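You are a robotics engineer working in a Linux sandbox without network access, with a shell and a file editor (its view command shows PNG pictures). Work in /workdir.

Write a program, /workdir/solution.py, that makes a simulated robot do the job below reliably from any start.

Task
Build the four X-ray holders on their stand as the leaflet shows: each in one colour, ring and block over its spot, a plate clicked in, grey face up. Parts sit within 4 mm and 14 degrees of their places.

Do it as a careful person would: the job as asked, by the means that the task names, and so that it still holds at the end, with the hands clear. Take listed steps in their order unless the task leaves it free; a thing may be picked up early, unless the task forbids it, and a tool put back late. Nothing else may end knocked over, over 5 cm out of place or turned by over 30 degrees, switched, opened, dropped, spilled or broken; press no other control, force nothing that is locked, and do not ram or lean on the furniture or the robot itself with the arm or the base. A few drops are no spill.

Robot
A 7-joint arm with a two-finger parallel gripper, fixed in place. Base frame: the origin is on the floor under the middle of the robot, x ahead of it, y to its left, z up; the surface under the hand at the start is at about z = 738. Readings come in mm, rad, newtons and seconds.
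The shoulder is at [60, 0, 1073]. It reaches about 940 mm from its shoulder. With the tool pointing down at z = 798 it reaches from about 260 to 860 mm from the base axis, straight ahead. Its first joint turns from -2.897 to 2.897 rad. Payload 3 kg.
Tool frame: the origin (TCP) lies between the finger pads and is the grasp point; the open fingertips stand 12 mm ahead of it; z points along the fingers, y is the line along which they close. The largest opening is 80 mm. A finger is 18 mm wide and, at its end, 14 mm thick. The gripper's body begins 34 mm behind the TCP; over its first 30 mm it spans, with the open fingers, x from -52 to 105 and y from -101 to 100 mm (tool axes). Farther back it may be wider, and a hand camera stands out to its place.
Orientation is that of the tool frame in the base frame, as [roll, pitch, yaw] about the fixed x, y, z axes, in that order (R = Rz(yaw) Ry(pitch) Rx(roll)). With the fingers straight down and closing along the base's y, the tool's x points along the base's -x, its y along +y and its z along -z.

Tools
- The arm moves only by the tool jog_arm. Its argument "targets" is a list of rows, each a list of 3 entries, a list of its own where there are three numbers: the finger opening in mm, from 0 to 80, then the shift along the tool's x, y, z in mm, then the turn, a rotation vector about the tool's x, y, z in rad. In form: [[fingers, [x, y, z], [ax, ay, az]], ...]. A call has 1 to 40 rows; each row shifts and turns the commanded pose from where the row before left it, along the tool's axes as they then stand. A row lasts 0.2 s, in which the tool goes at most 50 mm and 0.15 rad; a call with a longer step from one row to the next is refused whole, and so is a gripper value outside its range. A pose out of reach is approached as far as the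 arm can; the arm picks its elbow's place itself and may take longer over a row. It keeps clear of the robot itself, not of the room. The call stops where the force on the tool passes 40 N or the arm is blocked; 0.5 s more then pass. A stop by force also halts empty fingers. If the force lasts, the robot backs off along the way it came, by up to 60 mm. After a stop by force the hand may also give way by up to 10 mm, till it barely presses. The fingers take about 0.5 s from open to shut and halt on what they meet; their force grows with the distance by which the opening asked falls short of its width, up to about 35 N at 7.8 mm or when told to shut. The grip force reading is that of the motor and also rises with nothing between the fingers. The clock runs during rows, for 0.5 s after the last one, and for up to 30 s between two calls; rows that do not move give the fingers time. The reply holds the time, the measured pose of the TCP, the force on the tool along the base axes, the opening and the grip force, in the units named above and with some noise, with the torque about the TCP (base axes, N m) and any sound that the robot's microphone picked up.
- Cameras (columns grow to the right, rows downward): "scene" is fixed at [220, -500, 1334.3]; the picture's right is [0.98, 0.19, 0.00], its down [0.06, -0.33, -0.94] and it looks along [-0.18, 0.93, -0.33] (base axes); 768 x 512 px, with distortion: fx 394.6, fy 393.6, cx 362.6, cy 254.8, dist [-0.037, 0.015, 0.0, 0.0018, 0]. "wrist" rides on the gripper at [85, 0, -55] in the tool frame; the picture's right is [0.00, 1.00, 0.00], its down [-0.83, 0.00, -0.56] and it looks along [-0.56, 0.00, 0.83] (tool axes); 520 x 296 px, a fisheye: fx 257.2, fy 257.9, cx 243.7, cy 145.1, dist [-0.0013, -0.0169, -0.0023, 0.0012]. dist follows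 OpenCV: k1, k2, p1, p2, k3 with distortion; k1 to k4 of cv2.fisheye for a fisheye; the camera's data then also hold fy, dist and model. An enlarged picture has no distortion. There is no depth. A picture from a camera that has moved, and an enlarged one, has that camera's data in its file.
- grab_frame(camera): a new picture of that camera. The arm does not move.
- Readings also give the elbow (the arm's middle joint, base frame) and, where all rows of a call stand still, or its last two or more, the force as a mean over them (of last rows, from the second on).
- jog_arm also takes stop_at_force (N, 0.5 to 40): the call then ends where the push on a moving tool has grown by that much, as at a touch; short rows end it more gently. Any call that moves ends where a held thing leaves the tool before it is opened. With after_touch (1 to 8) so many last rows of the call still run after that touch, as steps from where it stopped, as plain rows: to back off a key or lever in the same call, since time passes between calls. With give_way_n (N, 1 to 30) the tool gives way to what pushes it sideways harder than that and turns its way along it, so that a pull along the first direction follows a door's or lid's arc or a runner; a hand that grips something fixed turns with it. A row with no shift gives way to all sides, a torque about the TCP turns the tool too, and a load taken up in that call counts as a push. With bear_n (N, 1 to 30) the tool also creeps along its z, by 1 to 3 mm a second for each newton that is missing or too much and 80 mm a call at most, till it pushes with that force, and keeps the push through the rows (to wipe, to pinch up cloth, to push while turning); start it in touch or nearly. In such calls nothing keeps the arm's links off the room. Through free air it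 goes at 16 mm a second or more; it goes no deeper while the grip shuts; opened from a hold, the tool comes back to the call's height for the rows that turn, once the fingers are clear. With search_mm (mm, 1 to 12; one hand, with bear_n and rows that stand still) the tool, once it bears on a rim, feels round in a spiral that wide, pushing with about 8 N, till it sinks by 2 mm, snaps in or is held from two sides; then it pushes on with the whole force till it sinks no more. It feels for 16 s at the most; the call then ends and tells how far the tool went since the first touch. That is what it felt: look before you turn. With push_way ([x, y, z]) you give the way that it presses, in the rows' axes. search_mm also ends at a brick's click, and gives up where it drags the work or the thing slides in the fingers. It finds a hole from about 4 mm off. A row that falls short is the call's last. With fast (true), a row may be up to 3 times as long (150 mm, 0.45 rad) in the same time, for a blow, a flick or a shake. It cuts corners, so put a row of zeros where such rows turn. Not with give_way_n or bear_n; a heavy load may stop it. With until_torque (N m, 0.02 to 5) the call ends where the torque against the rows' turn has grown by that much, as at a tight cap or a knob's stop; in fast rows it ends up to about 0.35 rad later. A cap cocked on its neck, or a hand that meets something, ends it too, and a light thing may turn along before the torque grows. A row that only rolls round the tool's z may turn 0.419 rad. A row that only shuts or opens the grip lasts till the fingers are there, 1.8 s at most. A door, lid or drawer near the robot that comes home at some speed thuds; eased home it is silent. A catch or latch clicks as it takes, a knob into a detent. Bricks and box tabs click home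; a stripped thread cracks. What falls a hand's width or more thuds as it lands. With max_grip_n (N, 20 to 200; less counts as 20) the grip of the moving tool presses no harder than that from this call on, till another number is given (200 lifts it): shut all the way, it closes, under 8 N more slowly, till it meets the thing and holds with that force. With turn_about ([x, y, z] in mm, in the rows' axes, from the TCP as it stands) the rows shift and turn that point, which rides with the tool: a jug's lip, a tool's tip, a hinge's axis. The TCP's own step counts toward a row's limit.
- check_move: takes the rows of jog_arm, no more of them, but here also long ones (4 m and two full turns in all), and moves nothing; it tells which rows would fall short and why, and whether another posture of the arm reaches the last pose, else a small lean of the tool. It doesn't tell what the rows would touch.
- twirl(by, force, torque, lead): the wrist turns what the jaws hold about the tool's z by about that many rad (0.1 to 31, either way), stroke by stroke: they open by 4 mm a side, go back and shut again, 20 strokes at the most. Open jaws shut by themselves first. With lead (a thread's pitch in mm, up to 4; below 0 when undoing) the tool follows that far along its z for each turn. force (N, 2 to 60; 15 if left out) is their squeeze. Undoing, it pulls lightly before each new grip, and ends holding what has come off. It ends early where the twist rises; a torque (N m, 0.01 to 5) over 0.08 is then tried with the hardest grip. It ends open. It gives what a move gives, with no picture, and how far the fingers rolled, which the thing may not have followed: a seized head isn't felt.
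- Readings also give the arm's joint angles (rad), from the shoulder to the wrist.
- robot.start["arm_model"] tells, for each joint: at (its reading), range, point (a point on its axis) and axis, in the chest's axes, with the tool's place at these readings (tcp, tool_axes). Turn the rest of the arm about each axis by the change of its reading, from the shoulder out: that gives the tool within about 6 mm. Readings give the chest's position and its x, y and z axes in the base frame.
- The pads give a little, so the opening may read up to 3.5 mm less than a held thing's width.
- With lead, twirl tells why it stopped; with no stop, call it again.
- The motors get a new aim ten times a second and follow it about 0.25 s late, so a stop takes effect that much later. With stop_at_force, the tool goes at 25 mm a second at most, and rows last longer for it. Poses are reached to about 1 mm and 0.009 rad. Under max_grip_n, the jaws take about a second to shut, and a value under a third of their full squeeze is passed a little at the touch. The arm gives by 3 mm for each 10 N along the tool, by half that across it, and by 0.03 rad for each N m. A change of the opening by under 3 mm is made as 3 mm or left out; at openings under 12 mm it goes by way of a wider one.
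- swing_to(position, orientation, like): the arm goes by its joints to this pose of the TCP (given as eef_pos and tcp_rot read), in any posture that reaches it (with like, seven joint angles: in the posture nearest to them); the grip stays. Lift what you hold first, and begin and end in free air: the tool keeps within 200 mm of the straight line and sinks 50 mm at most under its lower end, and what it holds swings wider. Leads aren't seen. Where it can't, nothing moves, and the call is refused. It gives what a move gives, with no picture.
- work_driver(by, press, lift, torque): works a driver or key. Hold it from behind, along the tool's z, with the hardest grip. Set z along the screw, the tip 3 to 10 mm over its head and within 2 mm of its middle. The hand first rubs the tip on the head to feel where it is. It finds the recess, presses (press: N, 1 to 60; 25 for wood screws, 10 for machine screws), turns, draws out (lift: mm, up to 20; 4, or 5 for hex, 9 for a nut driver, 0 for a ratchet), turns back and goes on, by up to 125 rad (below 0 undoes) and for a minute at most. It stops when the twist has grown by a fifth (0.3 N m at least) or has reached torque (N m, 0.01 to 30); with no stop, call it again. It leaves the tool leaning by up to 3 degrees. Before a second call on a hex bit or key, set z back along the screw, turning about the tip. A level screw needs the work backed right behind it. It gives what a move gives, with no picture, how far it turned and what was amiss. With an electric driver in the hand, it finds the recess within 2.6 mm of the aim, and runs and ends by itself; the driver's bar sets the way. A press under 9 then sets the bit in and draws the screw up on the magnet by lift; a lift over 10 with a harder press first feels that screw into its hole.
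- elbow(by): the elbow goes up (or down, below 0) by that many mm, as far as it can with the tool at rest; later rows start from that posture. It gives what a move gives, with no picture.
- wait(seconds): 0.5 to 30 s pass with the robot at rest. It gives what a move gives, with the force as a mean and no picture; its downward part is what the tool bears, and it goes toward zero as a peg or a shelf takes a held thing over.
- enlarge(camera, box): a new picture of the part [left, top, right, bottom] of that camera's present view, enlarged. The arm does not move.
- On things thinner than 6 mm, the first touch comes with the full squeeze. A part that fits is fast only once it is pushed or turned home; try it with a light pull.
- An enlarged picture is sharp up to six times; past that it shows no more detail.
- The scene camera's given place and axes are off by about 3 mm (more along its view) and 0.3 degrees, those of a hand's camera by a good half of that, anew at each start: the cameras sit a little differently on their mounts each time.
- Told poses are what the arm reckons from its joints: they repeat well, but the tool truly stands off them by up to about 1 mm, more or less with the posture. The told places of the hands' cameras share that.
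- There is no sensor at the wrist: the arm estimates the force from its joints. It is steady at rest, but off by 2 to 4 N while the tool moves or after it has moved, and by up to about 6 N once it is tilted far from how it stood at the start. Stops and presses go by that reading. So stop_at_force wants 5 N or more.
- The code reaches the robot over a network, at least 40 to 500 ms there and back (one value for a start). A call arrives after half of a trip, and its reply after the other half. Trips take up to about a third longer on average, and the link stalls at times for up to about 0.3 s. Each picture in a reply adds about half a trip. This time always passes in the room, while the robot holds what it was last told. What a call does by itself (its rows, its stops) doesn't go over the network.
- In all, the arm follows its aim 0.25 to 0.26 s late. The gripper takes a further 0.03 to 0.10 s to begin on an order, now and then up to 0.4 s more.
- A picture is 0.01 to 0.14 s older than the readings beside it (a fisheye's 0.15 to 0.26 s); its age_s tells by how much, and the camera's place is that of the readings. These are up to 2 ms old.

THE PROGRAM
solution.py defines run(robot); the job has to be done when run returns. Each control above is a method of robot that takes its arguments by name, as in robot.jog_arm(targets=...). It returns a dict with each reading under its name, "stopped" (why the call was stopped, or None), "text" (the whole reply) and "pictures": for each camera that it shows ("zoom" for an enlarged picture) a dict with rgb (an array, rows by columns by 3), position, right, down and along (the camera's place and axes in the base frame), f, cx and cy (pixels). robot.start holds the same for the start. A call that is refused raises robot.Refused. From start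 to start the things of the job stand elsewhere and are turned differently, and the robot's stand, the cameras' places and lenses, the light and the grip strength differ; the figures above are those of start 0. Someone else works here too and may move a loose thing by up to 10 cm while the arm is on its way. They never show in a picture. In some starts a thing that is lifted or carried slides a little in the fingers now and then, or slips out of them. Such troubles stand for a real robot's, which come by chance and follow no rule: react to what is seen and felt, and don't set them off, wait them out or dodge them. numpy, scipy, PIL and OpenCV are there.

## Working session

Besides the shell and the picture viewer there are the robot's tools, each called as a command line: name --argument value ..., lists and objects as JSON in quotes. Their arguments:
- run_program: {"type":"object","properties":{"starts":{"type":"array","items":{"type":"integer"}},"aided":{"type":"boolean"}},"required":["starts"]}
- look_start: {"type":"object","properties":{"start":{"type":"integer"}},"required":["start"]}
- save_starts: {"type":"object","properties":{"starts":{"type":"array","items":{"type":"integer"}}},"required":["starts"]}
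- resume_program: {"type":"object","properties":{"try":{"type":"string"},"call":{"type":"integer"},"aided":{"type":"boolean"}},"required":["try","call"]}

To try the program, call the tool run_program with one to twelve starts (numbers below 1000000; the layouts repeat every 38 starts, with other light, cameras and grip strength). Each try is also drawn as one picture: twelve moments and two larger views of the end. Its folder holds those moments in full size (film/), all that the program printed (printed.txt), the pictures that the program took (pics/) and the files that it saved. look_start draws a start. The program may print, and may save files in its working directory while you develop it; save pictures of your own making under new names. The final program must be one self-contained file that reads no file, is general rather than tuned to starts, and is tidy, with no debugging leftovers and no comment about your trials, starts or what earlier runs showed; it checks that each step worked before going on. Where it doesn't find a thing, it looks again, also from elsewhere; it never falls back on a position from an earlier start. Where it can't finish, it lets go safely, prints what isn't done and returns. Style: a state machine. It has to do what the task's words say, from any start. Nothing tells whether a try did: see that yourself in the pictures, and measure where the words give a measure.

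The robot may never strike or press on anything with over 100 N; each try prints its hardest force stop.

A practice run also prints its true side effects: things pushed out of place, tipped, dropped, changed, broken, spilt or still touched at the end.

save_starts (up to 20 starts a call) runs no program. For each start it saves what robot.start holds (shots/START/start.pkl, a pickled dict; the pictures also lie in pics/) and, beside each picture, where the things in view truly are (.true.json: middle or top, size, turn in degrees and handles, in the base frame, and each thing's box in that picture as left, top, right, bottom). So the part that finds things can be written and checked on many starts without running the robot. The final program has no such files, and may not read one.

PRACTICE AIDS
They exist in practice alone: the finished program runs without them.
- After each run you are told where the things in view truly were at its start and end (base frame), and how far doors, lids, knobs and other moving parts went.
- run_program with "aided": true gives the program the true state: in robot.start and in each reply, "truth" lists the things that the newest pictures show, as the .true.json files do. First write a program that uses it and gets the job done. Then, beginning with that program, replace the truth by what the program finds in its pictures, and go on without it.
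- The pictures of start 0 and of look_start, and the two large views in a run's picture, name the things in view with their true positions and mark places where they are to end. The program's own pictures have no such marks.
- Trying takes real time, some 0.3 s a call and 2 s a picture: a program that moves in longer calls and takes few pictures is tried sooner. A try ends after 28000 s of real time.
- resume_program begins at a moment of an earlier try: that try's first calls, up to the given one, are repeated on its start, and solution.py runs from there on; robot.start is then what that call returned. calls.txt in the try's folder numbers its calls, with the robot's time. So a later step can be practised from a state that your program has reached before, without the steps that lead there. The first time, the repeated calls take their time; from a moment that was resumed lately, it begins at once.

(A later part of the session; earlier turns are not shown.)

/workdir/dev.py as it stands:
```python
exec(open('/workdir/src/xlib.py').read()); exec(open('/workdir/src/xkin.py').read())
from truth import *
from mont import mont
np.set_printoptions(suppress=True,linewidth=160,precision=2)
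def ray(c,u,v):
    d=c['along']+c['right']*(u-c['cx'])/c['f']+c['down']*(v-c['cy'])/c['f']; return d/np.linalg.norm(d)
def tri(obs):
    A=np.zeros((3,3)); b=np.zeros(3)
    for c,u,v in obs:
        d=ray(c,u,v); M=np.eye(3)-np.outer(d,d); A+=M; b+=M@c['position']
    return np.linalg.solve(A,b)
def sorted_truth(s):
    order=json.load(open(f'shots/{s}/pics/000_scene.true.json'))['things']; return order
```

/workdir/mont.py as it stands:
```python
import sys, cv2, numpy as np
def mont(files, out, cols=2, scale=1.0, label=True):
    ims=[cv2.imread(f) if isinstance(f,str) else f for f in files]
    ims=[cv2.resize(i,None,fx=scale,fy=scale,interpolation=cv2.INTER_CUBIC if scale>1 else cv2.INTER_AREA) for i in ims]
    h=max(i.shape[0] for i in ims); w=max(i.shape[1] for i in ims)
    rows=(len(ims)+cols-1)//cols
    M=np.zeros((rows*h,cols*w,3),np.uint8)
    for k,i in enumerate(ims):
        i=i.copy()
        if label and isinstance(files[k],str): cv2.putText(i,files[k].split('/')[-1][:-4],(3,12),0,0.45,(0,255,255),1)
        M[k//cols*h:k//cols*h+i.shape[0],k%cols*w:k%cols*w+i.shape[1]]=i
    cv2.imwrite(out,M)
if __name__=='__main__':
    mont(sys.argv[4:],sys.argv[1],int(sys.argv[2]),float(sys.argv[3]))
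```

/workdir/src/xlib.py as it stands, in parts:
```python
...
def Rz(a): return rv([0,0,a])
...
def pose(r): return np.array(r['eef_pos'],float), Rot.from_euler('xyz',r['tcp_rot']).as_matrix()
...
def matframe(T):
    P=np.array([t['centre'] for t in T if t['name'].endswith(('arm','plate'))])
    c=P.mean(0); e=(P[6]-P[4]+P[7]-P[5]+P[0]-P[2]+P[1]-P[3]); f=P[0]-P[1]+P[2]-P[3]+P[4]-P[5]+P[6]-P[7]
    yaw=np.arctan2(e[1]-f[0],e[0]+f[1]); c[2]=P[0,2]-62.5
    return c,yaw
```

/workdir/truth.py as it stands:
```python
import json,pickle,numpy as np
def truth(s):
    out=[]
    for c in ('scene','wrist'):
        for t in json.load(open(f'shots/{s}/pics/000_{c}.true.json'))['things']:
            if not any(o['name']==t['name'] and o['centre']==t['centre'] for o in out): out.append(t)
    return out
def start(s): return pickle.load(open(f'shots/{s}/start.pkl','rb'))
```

View /workdir/tmp/a.png

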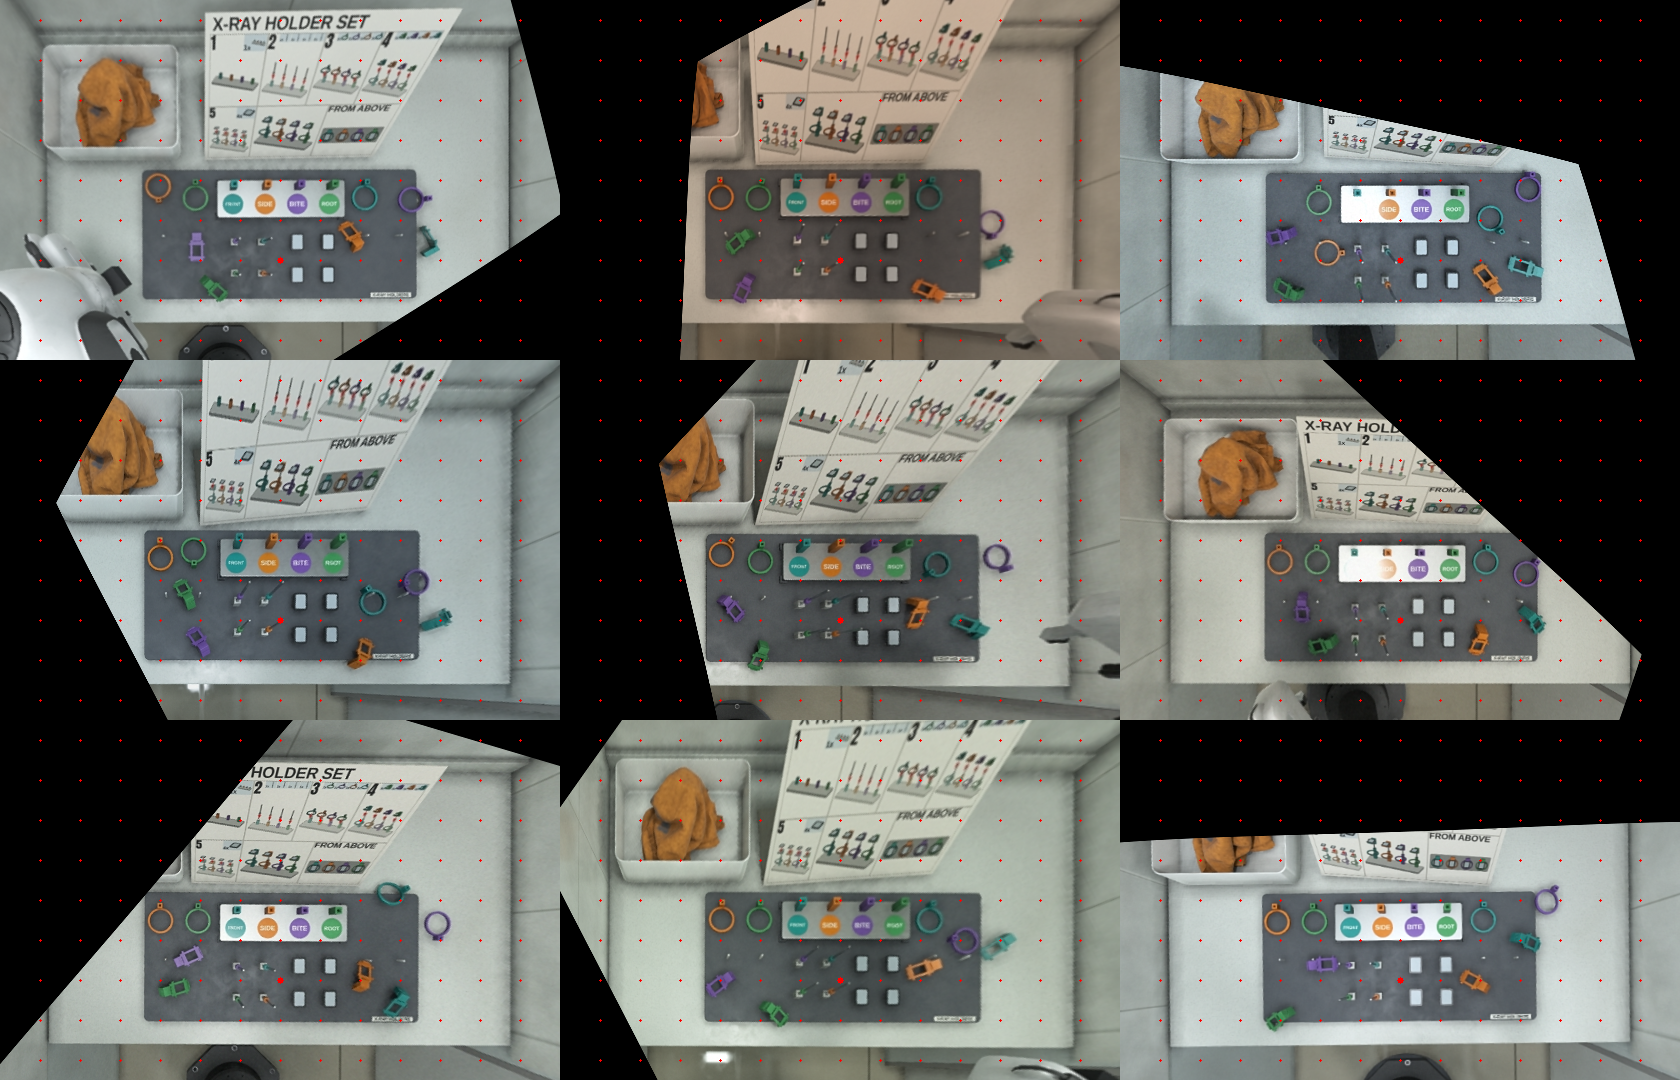

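```bash
cd /workdir; cat > src/10_geom.py <<'E'
# ---------------------------------------------------------------- geometry

X, Y, Z = np.eye(3)
rad = np.radians
norm = np.linalg.norm


def unit(v):
    return v / (norm(v, axis=-1, keepdims=True) + 1e-12)


def shift(x=0.0, y=0.0, z=0.0):
    """Poses are 4 x 4 matrices, in mm."""
    T = np.eye(4)
    T[:3, 3] = x, y, z
    return T


def turn(vector):
    T = np.eye(4)
    T[:3, :3] = cv2.Rodrigues(np.array(vector, float))[0]
    return T


def inv(T):
    return np.linalg.inv(T)


def place(T, points):
    return np.asarray(points, float) @ T[:3, :3].T + T[:3, 3]


def rotvec(T):
    return Rotation.from_matrix(T[:3, :3]).as_rotvec()


def nudge(step):
    """The pose of a shift (first three numbers) and a turn (last three)."""
    return shift(*step[:3]) @ turn(step[3:6])


def twist(T):
    return np.r_[T[:3, 3], rotvec(T)]


def about(point, T):
    """The motion T, taken about a point."""
    return shift(*point) @ T @ shift(*-np.asarray(point, float))


def apart(A, B, point=(0, 0, 0)):
    """How far two poses differ: mm at a point of the body, and degrees."""
    return norm(place(A, point) - place(B, point)), np.degrees(norm(rotvec(inv(A) @ B)))


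def between(A, B, s):
    return A @ nudge(twist(inv(A) @ B) * s)


def tip_onto(a, b):
    """The shortest turn that takes direction a to direction b."""
    axis = np.cross(a, b)
    if norm(axis) < 1e-9:
        axis = np.cross(a, X if abs(a[0]) < 0.9 else Y) * 1e-10
    return turn(axis / norm(axis) * np.arctan2(norm(axis), np.dot(a, b)))


def box(x0, x1, y0, y1, z0, z1):
    return np.array([(x, y, z) for x in (x0, x1) for y in (y0, y1) for z in (z0, z1)], float)


def lathe(profile, sides=24, at=(0, 0)):
    """The corners of a body turned about z; the profile lists (radius, z)."""
    a = (np.arange(sides) + 0.5) * 2 * np.pi / sides
    return np.vstack([np.c_[at[0] + r * np.cos(a), at[1] + r * np.sin(a), z + 0 * a] for r, z in profile])


def slab(half_x, half_y, corner, z0, z1):
    """The corners of a flat box with rounded corners."""
    points = lathe([(corner, z0), (corner, z1)], 20)
    return points + np.sign(points) * [half_x - corner, half_y - corner, 0]


def hoop(inner, outer, height, centre_y, sides=36):
    points = lathe([(inner, 0), (outer, 0), (inner, height), (outer, height)], sides, (0, centre_y))
    points = points.reshape(4, sides, 3)
    return [np.vstack([points[:, k - 1], points[:, k]]) for k in range(sides)]


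class Shape:
    """A rigid body made of convex pieces, with points sampled along its edges."""

    def __init__(self, pieces, step=1.5):
        self.pieces = pieces
        self.corners = np.vstack(pieces)
        self.middle = (self.corners.min(0) + self.corners.max(0)) / 2
        self.radius = norm(self.corners - self.middle, axis=1).max()
        planes, ends, shares, faces, first = [], [], [], [], 0
        for piece in pieces:
            hull = ConvexHull(piece)
            planes.append(np.unique(hull.equations.round(5), axis=0))
            for i, neighbours in enumerate(hull.neighbors):
                for k, j in enumerate(neighbours):
                    normals = hull.equations[[i, j], :3]
                    if j < i or normals[0] @ normals[1] > 0.9999:
                        continue
                    a, b = np.delete(hull.simplices[i], k)
                    count = max(1, round(norm(piece[a] - piece[b]) / step))
                    ends += [(first + a, first + b)] * count
                    shares += list((np.arange(count) + 0.5) / count)
                    faces += [normals] * count
            first += len(piece)
        self.planes = np.vstack(planes)
        self.starts = np.cumsum([0] + [len(p) for p in planes[:-1]])
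        self.ends, self.shares, self.faces = np.array(ends), np.array(shares)[:, None], np.array(faces)
        a, b = self.corners[self.ends.T]
        self.points, self.tangents = a + (b - a) * self.shares, unit(b - a)

    def hit(self, eye, points):
        """Where the rays from the eye first meet the body: 1 is at the points, inf is nowhere."""
        slope = (points - eye) @ self.planes[:, :3].T + 1e-12
        at = -(self.planes[:, :3] @ eye + self.planes[:, 3]) / slope
        enter = np.maximum.reduceat(np.where(slope < 0, at, 0), self.starts, axis=1)
        leave = np.minimum.reduceat(np.where(slope > 0, at, np.inf), self.starts, axis=1)
        return np.where(enter < leave, enter, np.inf).min(1)

    def distance(self, points):
        """A lower bound of the points' distances from the body; below 0 inside it."""
        over = points @ self.planes[:, :3].T + self.planes[:, 3]
        return np.maximum.reduceat(over, self.starts, axis=1).min(1)

    def outline(self, eye, margin=0.6):
        """The points of the outline as seen from the eye, and their outward directions."""
        sight = unit(self.points - eye)
        facing = np.einsum("nkj,nj->nk", self.faces, sight)
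        on = facing[:, 0] * facing[:, 1] < 0
        points, out = self.points[on], unit(np.cross(self.tangents[on], sight[on]))
        out *= np.sign(np.einsum("nkj,nj->n", self.faces[on], out))[:, None]
        free = np.isinf(self.hit(eye, points + 0.03 * out))
        points, out = points[free], out[free]
        free = np.isinf(self.hit(eye, points + margin * out))
        return points[free], out[free]


E
cat > tmp/t.py <<'E'
from dev import *
for s in range(0,20,2):
    d=start(s); p,R=pose(d); c=d['pictures']['wrist']
    print(s,R.T@(c['position']-p),(R.T@c['along']).round(4).tolist(),(R.T@c['right']).round(4).tolist(),c['f'],c['fy'],c['cx'],c['cy'],np.median(c['rgb'].reshape(-1,3),0))
L=pickle.load(open('runs/005_start2/log.pkl','rb')); c,yaw=matframe(sorted_truth(2))
m=lambda P:Rz(-yaw)@(P-c)
def T(*o): return m(tri([(L[i],519-u%520,519-v%520) for i,u,v in o]))
for n,o in dict(hubBR=[(18,322,41),(21,988,160)],hubBL=[(18,181,41),(21,912,97),(24,1078,204)],winBL=[(18,187,227),(21,773,149),(24,1253,238)],winBR=[(18,316,227),(21,838,210),(24,1286,149)],winFL=[(18,187,397),(24,1418,276)],winFR=[(18,316,397),(24,1441,179)],frBR=[(18,349,154),(21,915,207),(24,1227,118)],frFR=[(18,349,469),(24,1515,173)],frFL=[(18,155,469),(24,1487,313)],hubbot=[(21,975,303),(30,362,1000)],hubbotL=[(24,1098,325),(30,232,1013)],tabBR=[(18,372,211),(21,880,226),(24,1286,100)],tabFR=[(18,372,413),(21,697,294),(24,1467,138)],hookB=[(18,311,151),(21,895,163)],hookF=[(18,193,476),(24,1496,268)]).items(): print(n,T(*o))
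mont([start(s)['pictures']['wrist']['rgb'][:,:,::-1] for s in range(20)],'tmp/a.png',4,0.7)
E
./py tmp/t.py
```

```text
0 [ 84.2   -0.08 -54.9 ] [-0.5631, -0.0002, 0.8264] [-0.0006, 1.0, -0.0001] 257.2 257.9 243.7 145.1 [142. 138. 127.]
2 [ 84.3   -0.07 -54.8 ] [-0.5634, -0.0, 0.8263] [-0.0004, 1.0, -0.0003] 257.2 257.9 243.7 145.1 [125. 130. 126.]
4 [ 84.1    0.26 -55.  ] [-0.5627, 0.0006, 0.8267] [0.0014, 1.0, 0.0003] 257.2 257.9 243.7 145.1 [93. 94. 85.]
6 [ 84.16   0.26 -55.02] [-0.5625, 0.0012, 0.8267] [-0.0003, 1.0, -0.0017] 257.2 257.9 243.7 145.1 [94. 93. 85.]
8 [ 84.    -0.03 -55.3 ] [-0.5614, 0.0005, 0.8276] [0.0002, 1.0, -0.0005] 257.2 257.9 243.7 145.1 [104. 110. 113.]
10 [ 84.     0.07 -55.  ] [-0.5622, 0.0012, 0.827] [0.0006, 1.0, -0.0011] 257.2 257.9 243.7 145.1 [135. 142. 139.]
12 [ 84.2   0.2 -55.1] [-0.5624, -0.0011, 0.8268] [0.0002, 1.0, 0.0014] 257.2 257.9 243.7 145.1 [135. 135. 128.]
14 [ 84.35  -0.48 -55.02] [-0.5623, 0.0003, 0.8268] [0.0016, 1.0, 0.0006] 257.2 257.9 243.7 145.1 [119. 126. 121.]
16 [ 84.21   0.24 -54.63] [-0.5625, 0.0003, 0.8269] [0.0001, 1.0, -0.0003] 257.2 257.9 243.7 145.1 [138. 145. 143.]
18 [ 84.4   -0.02 -55.  ] [-0.5625, -0.0005, 0.8268] [0.0011, 1.0, 0.0012] 257.2 257.9 243.7 145.1 [139. 144. 139.]
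hubBR [-191.59   59.78   39.43]
hubBL [-212.9    59.27   39.86]
winBL [-212.08   30.81   39.3 ]
winBR [-192.35   30.91   39.67]
winFL [-212.23    4.69   38.52]
winFR [-192.35    4.88   39.45]
frBR [-187.4    42.25   39.25]
frFR [-187.24   -6.36   38.72]
frFL [-217.13   -6.4    39.33]
hubbot [-206.29   63.89    2.31]
hubbotL [-199.08   59.89   -2.29]
tabBR [-183.78   33.13   41.91]
tabFR [-184.05    2.5    41.51]
hookB [-193.52   42.46   43.83]
hookF [-211.16   -6.61   42.74]
```

View /workdir/tmp/a.png

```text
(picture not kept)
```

```bash
cd /workdir; ls . src; cat > src/00_head.py <<'E'
"""Builds the four X-ray holders on their stand: arms, then rings, then blocks, then plates."""

import itertools

import cv2
import numpy as np
from scipy.spatial import ConvexHull, cKDTree
from scipy.spatial.transform import Rotation

E
cat > src/30_vision.py <<'E'
# ---------------------------------------------------------------- pictures

HUES = {"teal": (180, 26), "orange": (26, 26), "purple": (266, 32), "green": (128, 27)}
MOUNT = np.array([[0, -0.8268, -0.5625, 84.2], [1, 0, 0, 0], [0, -0.5625, 0.8268, -55], [0, 0, 0, 1]])


def sample(image, uv):
    """The image at pixel places of any shape; 0 outside it."""
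    flat = np.asarray(uv, np.float32).reshape(-1, 2)
    grid = np.vstack([flat, np.zeros((1000 - len(flat) % 1000, 2), np.float32)]).reshape(-1, 1000, 2)
    values = cv2.remap(image, grid, None, cv2.INTER_LINEAR).reshape(-1, *image.shape[2:])
    return values[:len(flat)].reshape(*np.shape(uv)[:-1], *image.shape[2:])


class Lens:
    """Maps between the hand camera's own axes and its pixels."""

    def __init__(self, data):
        self.focal = np.array([data["f"], data.get("fy", data["f"])], float)
        self.centre = np.array([data["cx"], data["cy"]], float)
        self.size = np.array(data["rgb"].shape[1::-1])
        self.bend = np.r_[np.array(data["dist"])[::-1], 1] if data.get("model") == "fisheye" else None

    def pixels(self, points):
        xy, depth = points[..., :2], points[..., 2:]
        if self.bend is None:
            return xy / np.maximum(depth, 1e-3) * self.focal + self.centre
        off = norm(xy, axis=-1, keepdims=True) + 1e-9
        angle = np.arctan2(off, depth)
        return xy / off * angle * np.polyval(self.bend, np.minimum(angle, 1.5) ** 2) * self.focal + self.centre

    def rays(self, uv):
        xy = (np.asarray(uv, float) - self.centre) / self.focal
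        if self.bend is not None:
            angle = bent = norm(xy, axis=-1, keepdims=True) + 1e-9
            for _ in range(5):
                angle = bent / np.polyval(self.bend, angle ** 2)
            xy = xy / bent * np.tan(np.minimum(angle, 1.5))
        return unit(np.concatenate([xy, np.ones_like(xy[..., :1])], -1))

    def shows(self, uv, border=0):
        return ((uv >= border) & (uv <= self.size - 1 - border)).all(-1)


class Picture:
    """A picture of the hand camera, with the pose of the tool when it was taken."""

    def __init__(self, data, mount, white):
        self.lens = Lens(data)
        told = shift(*data["position"])
        told[:3, :3] = Rotation.from_matrix(np.c_[data["right"], data["down"], data["along"]]).as_matrix()
        self.tool = told @ inv(MOUNT)
        self.set_mount(mount)
        self.rgb = cv2.GaussianBlur(data["rgb"].astype(np.float32), (0, 0), 0.8) / np.float32(white)
        self.hiders = []
        self.maps = {}

    def set_mount(self, mount):
        self.pose = self.tool @ mount
        self.eye = self.pose[:3, 3]

    def pixels(self, points):
        return self.lens.pixels((np.asarray(points, float) - self.eye) @ self.pose[:3, :3])

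    def rays(self, uv):
        return self.lens.rays(uv) @ self.pose[:3, :3].T

    def at_height(self, uv, z):
        rays = self.rays(uv)
        return self.eye + rays * (z - self.eye[2]) / np.minimum(rays[..., 2:], -1e-3)

    def hidden(self, points):
        """Which points lie behind the fingers or another known body."""
        behind = np.zeros(len(points), bool)
        for shape, pose in self.hiders:
            back = inv(pose)
            behind |= shape.hit(place(back, self.eye), place(back, points)) < 1
        return behind

    def likeness(self, colour):
        """For each pixel, how much it looks like that colour, from 0 to 1."""
        if colour not in self.maps:
            hue, saturation, value = cv2.split(cv2.cvtColor(self.rgb, cv2.COLOR_RGB2HSV))
            strength = saturation * value / (value + 15)
            if colour in HUES:
                middle, width = HUES[colour]
                off = np.abs((hue - middle + 180) % 360 - 180)
                like = np.clip((width - off) / 10 + 0.5, 0, 1) * np.clip((strength - 0.15) / 0.16, 0, 1)
            else:
                like = np.clip((0.36 - strength) / 0.12, 0, 1)
            self.maps[colour] = like
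        return self.maps[colour]


class Edges:
    """Where the outline of a body at a guessed pose really lies in a picture."""

    def __init__(self, picture, shape, colour, pose, reach):
        self.picture = picture
        points, out = shape.outline(place(inv(pose), picture.eye))
        world, beside = place(pose, points), place(pose, points + 0.5 * out)
        seen = picture.lens.shows(picture.pixels(world), 4) & ~picture.hidden(world) & ~picture.hidden(beside)
        self.points, world, beside = points[seen], world[seen], beside[seen]
        uv = picture.pixels(world)
        along = picture.pixels(world + np.cross(unit(world - picture.eye), beside - world)) - uv
        across = picture.pixels(beside) - uv
        self.normals = unit(along[:, ::-1] * [1, -1])
        self.normals *= np.sign((self.normals * across).sum(1, keepdims=True))
        self.scale = 2 * np.median(norm(across, axis=1)) if len(uv) else 1.0
        self.uv, self.found = self.search(uv, colour, int(np.clip(reach * self.scale, 3, 60)))

    def search(self, uv, colour, reach):
        steps = np.arange(-reach - 3, reach + 4)
        lines = uv[:, None] + steps[:, None] * self.normals[:, None]
        side = (self.normals[:, ::-1] * [1, -1])[:, None]
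        rgb = sum(sample(self.picture.rgb, lines + k * side) for k in (-1.5, 0, 1.5)) / 3
        like = sample(self.picture.likeness(colour), lines)
        slope = norm(rgb[:, 2:] - rgb[:, :-2], axis=2)
        before, here, after = slope[:, 1:-3], slope[:, 2:-2], slope[:, 3:-1]
        inner, outer = like[:, :-6], like[:, 6:]
        if colour in HUES:
            score = np.clip(inner - 0.7 * outer, 0, 1) * here / (here + 6)
        elif colour == "label":
            light = rgb.mean(2) + 10
            score = inner * np.clip(1.6 - 2 * light[:, 6:] / light[:, :-6], 0, 1) * here / (here + 10)
        else:
            score = here / (here + 12)
        inside = self.picture.lens.shows(lines)
        score = score * (here >= before) * (here > after) * inside[:, :-6] * inside[:, 6:]
        best = (score / (1 + 2 * (steps[3:-3] / reach) ** 2)).argmax(1)
        a, b, c, score = (v[np.arange(len(uv)), best] for v in (before, here, after, score))
        offset = best - reach + np.clip(0.5 * (a - c) / (a - 2 * b + c - 1e-6), -0.5, 0.5)
        return uv + offset[:, None] * self.normals, np.where(score > 0.16, score, 0)

    def errors(self, pose, camera_step=None):
        """The distances in mm from the outline at that pose to the edges."""
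        camera = self.picture.pose if camera_step is None else self.picture.pose @ camera_step
        uv = self.picture.lens.pixels(place(inv(camera) @ pose, self.points))
        return ((uv - self.uv) * self.normals).sum(1) / self.scale


def solve(errors, weights, spread, offset, width):
    """A robust least-squares step. The unknowns stand at offset from a guess that is good to spread."""
    size = np.minimum(spread, 1) * 1e-3
    base = errors(0 * size)
    slopes = np.stack([(errors(step) - base) / step.sum() for step in np.diag(size)], 1)
    step = 0 * size
    for _ in range(5):
        w = weights / (1 + ((base + slopes @ step) / width) ** 2) ** 2 / (0.3 + width) ** 2
        step = -np.linalg.solve(slopes.T * w @ slopes + np.diag(spread ** -2.0),
                                slopes.T * w @ base + offset * spread ** -2.0)
    return step


E
cat > dev2.py <<'E'
import dev, pickle, json, time
from dev import matframe, sorted_truth, start, truth, mont
for f in ('00_head','10_geom','30_vision'): exec(open(f'/workdir/src/{f}.py').read())
def draw(pic,items,flip=True,edges=None):
    im=np.clip(pic.rgb[:,:,::-1],0,255).astype(np.uint8).copy()
    for shape,pose in items:
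        p,_=shape.outline(place(inv(pose),pic.eye)); w=place(pose,p)
        for u in pic.pixels(w[~pic.hidden(w)]): 
            if np.abs(u).max()<5000: cv2.circle(im,tuple((u*16).astype(int)),16,(0,255,255),-1,cv2.LINE_AA,4)
    for e in edges or []:
        for u,f in zip(e.uv,e.found):
            if f: cv2.circle(im,tuple((u*16).astype(int)),12,(0,0,255),-1,cv2.LINE_AA,4)
    return im[::-1,::-1].copy() if flip else im
def bundle(P,free,bodies,reaches=(4,3,2,1.5,1,.7,.5,.4),mount=lambda P:nudge([P[k] for k in ('mx','my','mz','ma','mb','mc')]),prior={}):
    """bodies: (shapefn,posefn,colour,pics)"""
    from scipy.optimize import least_squares
    for reach in reaches:
        E=[]
        for sf,pf,col,pics in bodies:
            sh=Shape(sf(P),1.0); tree=cKDTree(sh.points); es=[]
            for pic in pics:
                pic.set_mount(MOUNT@mount(P)); e=Edges(pic,sh,col,pf(P),reach); e.idx=tree.query(e.points)[1]; es.append(e)
            E.append((sh,es))
        def res(x,split=False):
            Q=dict(P); Q.update(zip(free,x)); out=[]; M=MOUNT@mount(Q)
            for (sf,pf,col,pics),(sh,es) in zip(bodies,E):
                a,b=np.vstack(sf(Q))[sh.ends.T]; pts=a+(b-a)*sh.shares; T=pf(Q)
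                for e in es:
                    e.points=pts[e.idx]; e.picture.set_mount(M); out.append((e.errors(T)+(e.normals@[Q.get('du',0),Q.get('dv',0)]+Q.get('fat',0))/e.scale)[e.found>0])
            if split: return out
            return np.concatenate(out+[[(Q[k]-m)/s*0.1 for k,(m,s) in prior.items()]])
        r=least_squares(res,[P[k] for k in free],loss='cauchy',f_scale=reach/4,x_scale='jac',max_nfev=8); P.update(zip(free,r.x))
    print([(len(o),round(float(np.median(np.abs(o))),2)) for o in res(r.x,True) if len(o)])
    print({k:round(float(P[k]),4 if abs(P[k])<0.1 else 2) for k in free})
    return P
E
cat > tmp/t.py <<'E'
from dev2 import *
L=pickle.load(open('runs/005_start2/log.pkl','rb')); c,yaw=matframe(sorted_truth(2))
w=np.median(L[0]['rgb'].reshape(-1,3),0); w=w/w.mean()
pics=[Picture(d,MOUNT,w) for d in L]
M=shift(*c)@turn(Z*yaw)
P=dict(mx=0,my=0,mz=0,ma=0,mb=0,mc=0,sx=3,sy=172,sz=14,sa=0,sb=0,sc=0,pitch=78,spy=-41,spr=25,hw=7,h=36,du=0,dv=0,fat=0)
P.update(bx=-202.3,by=54,bz=7,ba=0,bb=0,bc=0,hx=10,hy=5.5,hz=32,f0=-60.5,f1=-11.5,fx=15,ft=3,w0=-49,w1=-23,wx=10,t0=-51.5,t1=-20.5,tw=2.3,tx=19.5,ti=17,tz=35.5,kx=9,kz=37.5,k0=-60,k1=-12)
P.update(cx=0,cy=0,cz=0,ca=0,cb=0,cc=0)
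P.update(rx=-205,ry=183,rz=0,ra=0,rb=0,rc=0,ri=26,ro=31,rh=5,rcy=-36,rhx=6,rhy=6,rhz=18)
g=lambda P,k:nudge([P[k+a] for a in 'xyzabc'])
B=[]
sp=[pics[i] for i in (1,2,6,7,10,11,14,15,48,49)]
for k,col in enumerate(HUES):
    B.append((lambda P,k=k:[lathe([(P['spr'],-0.05),(P['spr'],0)],48,((k-1.5)*P['pitch'],P['spy'])),box(-P['hw'],P['hw'],-P['hw'],P['hw'],0,P['h'])+[(k-1.5)*P['pitch'],0,0]],lambda P:M@g(P,'s'),col,sp))
def block(P):
    globals().update({'_'+k:v for k,v in P.items()}); z0=_hz-_ft
    o=[box(-_hx,_hx,-_hy,_hy,0,_hz),box(-_hx,_hx,_f1-1,-_hy+1,z0,_hz),box(-_fx,_fx,_w1,_f1,z0,_hz),box(-_fx,_fx,_f0,_w0,z0,_hz)]
    for s in (-1,1):
        o.append(box(s*_wx,s*_fx,_w0,_w1,z0,_hz))
        for t in (_t0,_t1): o+=[box(s*_fx,s*_tx,t-_tw,t+_tw,z0,_hz),box(s*_ti,s*_tx,t-_tw,t+_tw,_hz,_tz)]
    for k,s in ((_k0,1),(_k1,-1)): o.append(np.array([(x,k+s*y,z) for x in (-_kx,_kx) for y,z in ((0,_hz),(0,_kz),(2.5,_hz+3),(2,_hz))]))
    return o
def ring(P): return hoop(P['ri'],P['ro'],P['rh'],P['rcy'],48)+[box(-P['rhx'],P['rhx'],-P['rhy'],P['rhy'],0,P['rhz'])]
B.append((block,lambda P:M@g(P,'b'),'purple',[pics[i] for i in (3,18,21,24,30)]))
B.append((ring,lambda P:M@g(P,'r'),'green',[pics[i] for i in (3,10,19,22,25,31)]))
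free=[k for k in P if k[0]!='c']
t=time.time(); bundle(P,free,B); print(time.time()-t)
pickle.dump(P,open('tmp/P.pkl','wb'))
mont([draw(pics[i],[(Shape(b[0](P)),b[1](P)) for b in B]) for i in (1,10,18,21,24,22)],'tmp/a.png',3)
E
./py tmp/t.py
```

```text
.:
dev.py
mont.py
pics
py
runs
shots
solution.py
src
start0
tmp
truth.py

src:
10_geom.py
e1.py
e2.py
xkin.py
xlib.py
[(282, 0.13), (282, 0.26), (282, 0.08), (282, 0.05), (282, 0.08), (282, 0.28), (282, 0.09), (212, 0.18), (282, 0.06), (206, 0.04), (49, 0.09), (265, 0.09), (257, 0.26), (193, 0.08), (282, 0.14), (204, 0.09), (282, 0.06), (38, 0.13), (206, 0.05), (282, 0.06), (282, 0.2), (282, 0.1), (282, 0.07), (123, 0.08), (272, 0.05), (393, 0.18), (341, 0.09), (282, 0.05), (373, 0.17), (416, 0.08), (405, 0.47), (351, 0.12), (317, 0.09), (358, 0.09), (391, 0.12), (175, 0.09)]
{'mx': -0.22, 'my': -1.22, 'mz': -0.16, 'ma': -0.0012, 'mb': 0.0024, 'mc': 0.002, 'sx': 2.99, 'sy': 172.02, 'sz': 14.3, 'sa': -0.0007, 'sb': -0.0018, 'sc': -0.0023, 'pitch': 78.09, 'spy': -41.01, 'spr': 25.08, 'hw': 7.87, 'h': 35.55, 'du': -0.63, 'dv': 0.2, 'fat': 0.0332, 'bx': -202.55, 'by': 54.36, 'bz': 5.86, 'ba': 0.0254, 'bb': -0.0033, 'bc': -0.002, 'hx': 10.93, 'hy': 5.85, 'hz': 32.93, 'f0': -60.46, 'f1': -11.57, 'fx': 14.97, 'ft': 2.64, 'w0': -49.02, 'w1': -22.83, 'wx': 10.03, 't0': -51.45, 't1': -20.43, 'tw': 2.37, 'tx': 19.48, 'ti': 17.14, 'tz': 36.06, 'kx': 9.11, 'kz': 37.65, 'k0': -60.52, 'k1': -11.33, 'rx': -205.2, 'ry': 184.27, 'rz': -0.14, 'ra': 0.0017, 'rb': -0.0021, 'rc': -0.0004, 'ri': 26.27, 'ro': 31.06, 'rh': 5.93, 'rcy': -35.94, 'rhx': 5.78, 'rhy': 5.95, 'rhz': 18.22}
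13.82093095779419
```

View /workdir/tmp/a.png

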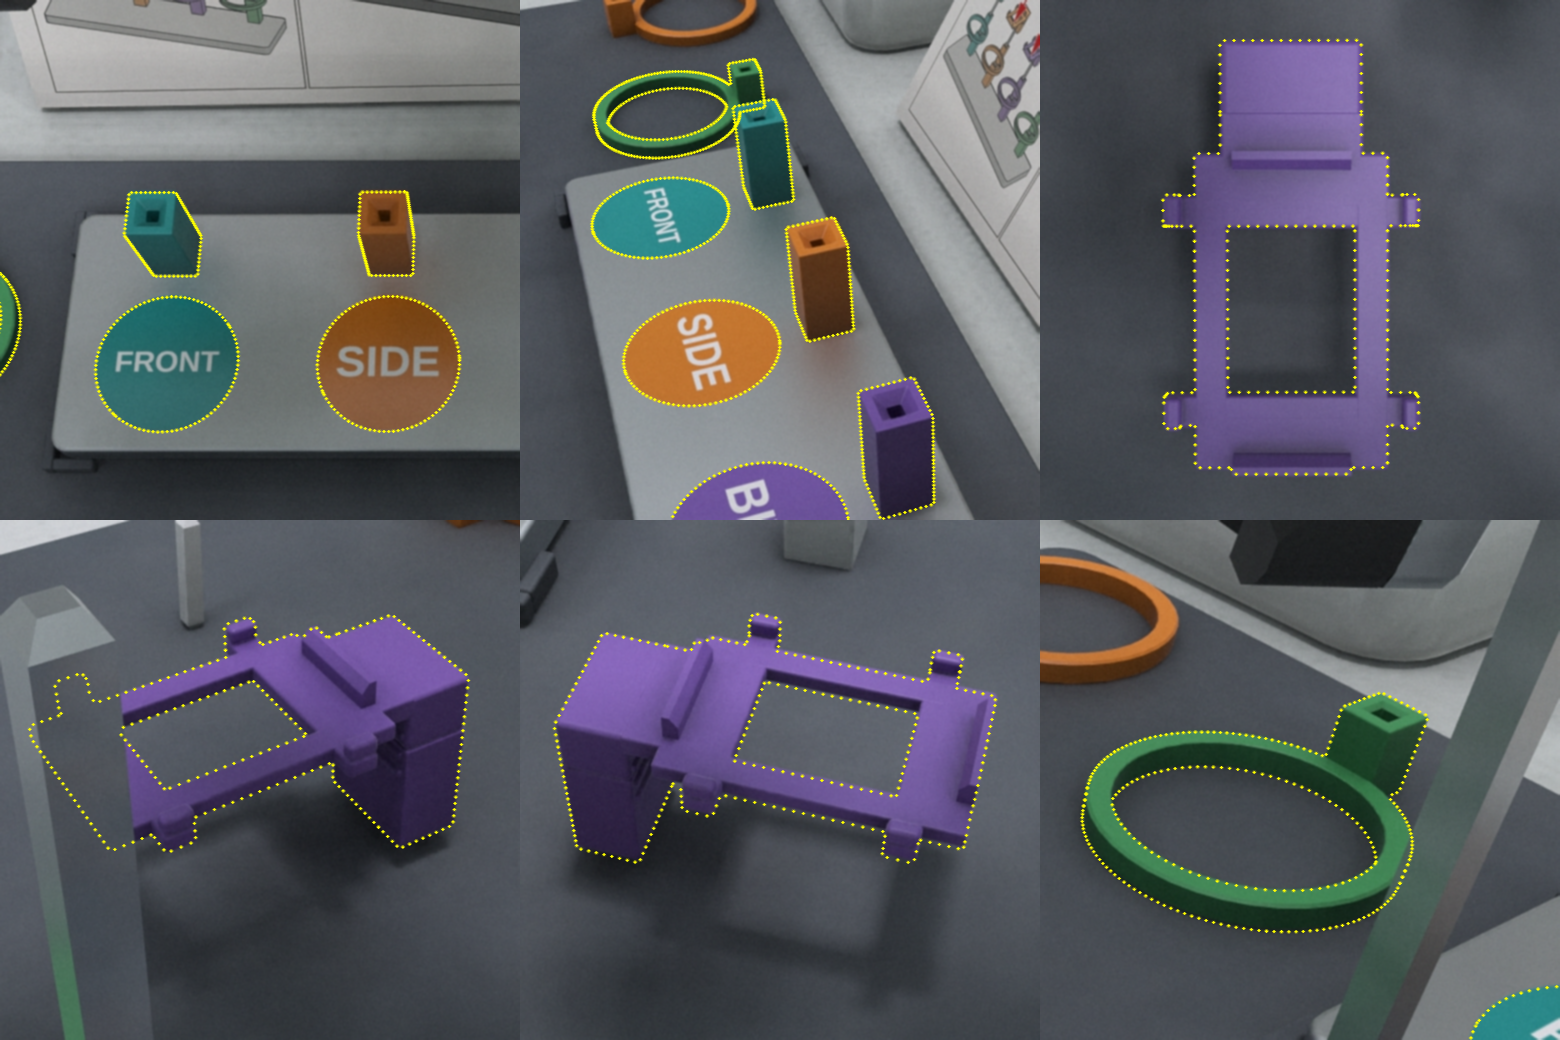

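```bash
cd /workdir; cat > tmp/t.py <<'E'
from dev2 import *
L=pickle.load(open('runs/005_start2/log.pkl','rb')); c,yaw=matframe(sorted_truth(2))
w=np.median(L[0]['rgb'].reshape(-1,3),0); w=w/w.mean()
pics=[Picture(d,MOUNT,w) for d in L]
P=pickle.load(open('tmp/P.pkl','rb'))
M=shift(*c)@turn(Z*yaw)@shift(2.5,172,0)
g=lambda P,k:nudge([P[k+a] for a in 'xyzabc'])
N=dict(ax=-115,ay=-133.3,az=0,aa=0,ab=0,cr=6.5,c0=38,c1=53,cb=2,px=115,py=-213.2,pz=12,pa=0,pb=0,pc=0,lx=12.3,ly=17.2,lr=3,hw2=8,hh=22,ox=-115,oy=-133.3,sw=2)
P.update(N); P['ac']=0
collar=lambda P:[lathe([(P['cr']-P['cb'],P['c0']),(P['cr']-.3*P['cb'],P['c0']+.3*P['cb']),(P['cr'],P['c0']+P['cb']),(P['cr'],P['c1']-P['cb']),(P['cr']-.3*P['cb'],P['c1']-.3*P['cb']),(P['cr']-P['cb'],P['c1'])])]
B=[(collar,lambda P:M@g(P,'a'),'purple',[pics[i] for i in (3,6,8,26,27,28)]),
 (lambda P:[box(-P['sw'],P['sw'],-P['sw'],P['sw'],56,122)],lambda P:M@g(P,'a'),'metal',[pics[i] for i in (3,6,21,22,26,27,28)]),
 (lambda P:[box(-P['hw2'],P['hw2'],-P['hw2'],P['hw2'],0,P['hh'])],lambda P:M@shift(P['ox'],P['oy']),'label',[pics[i] for i in (3,6,26,27,28)]),
 (lambda P:[slab(P['lx'],P['ly'],P['lr'],-.05,0)],lambda P:M@g(P,'p'),'label',[pics[i] for i in (4,41,43,46)])]
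bundle(P,[k for k in N if k!='az'],B,reaches=(3,2,1.5,1,1,.7,.5))
for p in pics: p.set_mount(MOUNT@g(P,'m'))
mont([draw(pics[i],[(Shape(b[0](P)),b[1](P)) for b in B]) for i in (3,4,27,41,12,16)],'tmp/a.png',3)
print(P['ax'],P['ay'])
L3=pickle.load(open('runs/003_start0/log.pkl','rb'))
F={d['tag']:d for d in L3 if d['tag'][0]=='w' and 'model' not in d}
def fin(a,b):
    o=[]
    for k,u in (('w40',a),('w12',b)):
        d=dict(F[k]); d.update(position=MOUNT[:3,3]+[0,d['read']['width']/2,0],right=MOUNT[:3,0],down=MOUNT[:3,1],along=MOUNT[:3,2]); o.append((d,*u))
    return dev.tri(o)
for a,b in (((87,292),(156,292)),((109,293),(177,293)),((160,293),(226,293)),((87,358),(166,358)),((145,358),(222,358)),((111,411),(183,411)),((154,411),(224,411)),((58,358),(138,358))): print(fin(a,b))
E
./py tmp/t.py
```

```text
[(66, 0.49), (55, 0.11), (56, 0.1), (52, 0.13), (48, 0.15), (51, 0.15), (144, 0.53), (67, 0.15), (63, 0.15), (127, 0.08), (36, 0.09), (120, 0.07), (75, 0.43), (22, 0.12), (34, 0.08), (42, 0.03), (114, 0.21), (114, 0.02), (111, 0.12), (113, 0.05)]
{'ax': -114.12, 'ay': -132.79, 'aa': 0.0002, 'ab': -0.0165, 'cr': 6.31, 'c0': 40.85, 'c1': 53.89, 'cb': 2.04, 'px': 114.83, 'py': -213.33, 'pz': 12.05, 'pa': 0.0011, 'pb': -0.0052, 'pc': -0.0033, 'lx': 12.13, 'ly': 17.1, 'lr': 3.21, 'hw2': 7.69, 'hh': 22.38, 'ox': -114.91, 'oy': -132.83, 'sw': 1.69}
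-114.12014010047176 -132.79079178946486
[  9.64 -15.3    9.91]
[  8.38 -11.31  10.75]
[ 6.08 -1.47 12.74]
[  9.44 -10.83  -4.86]
[ 7.5  -1.12 -3.56]
[-6.31 -9.18 -5.76]
[-8.9  -1.44 -4.35]
[ 10.38 -15.5   -5.49]
```

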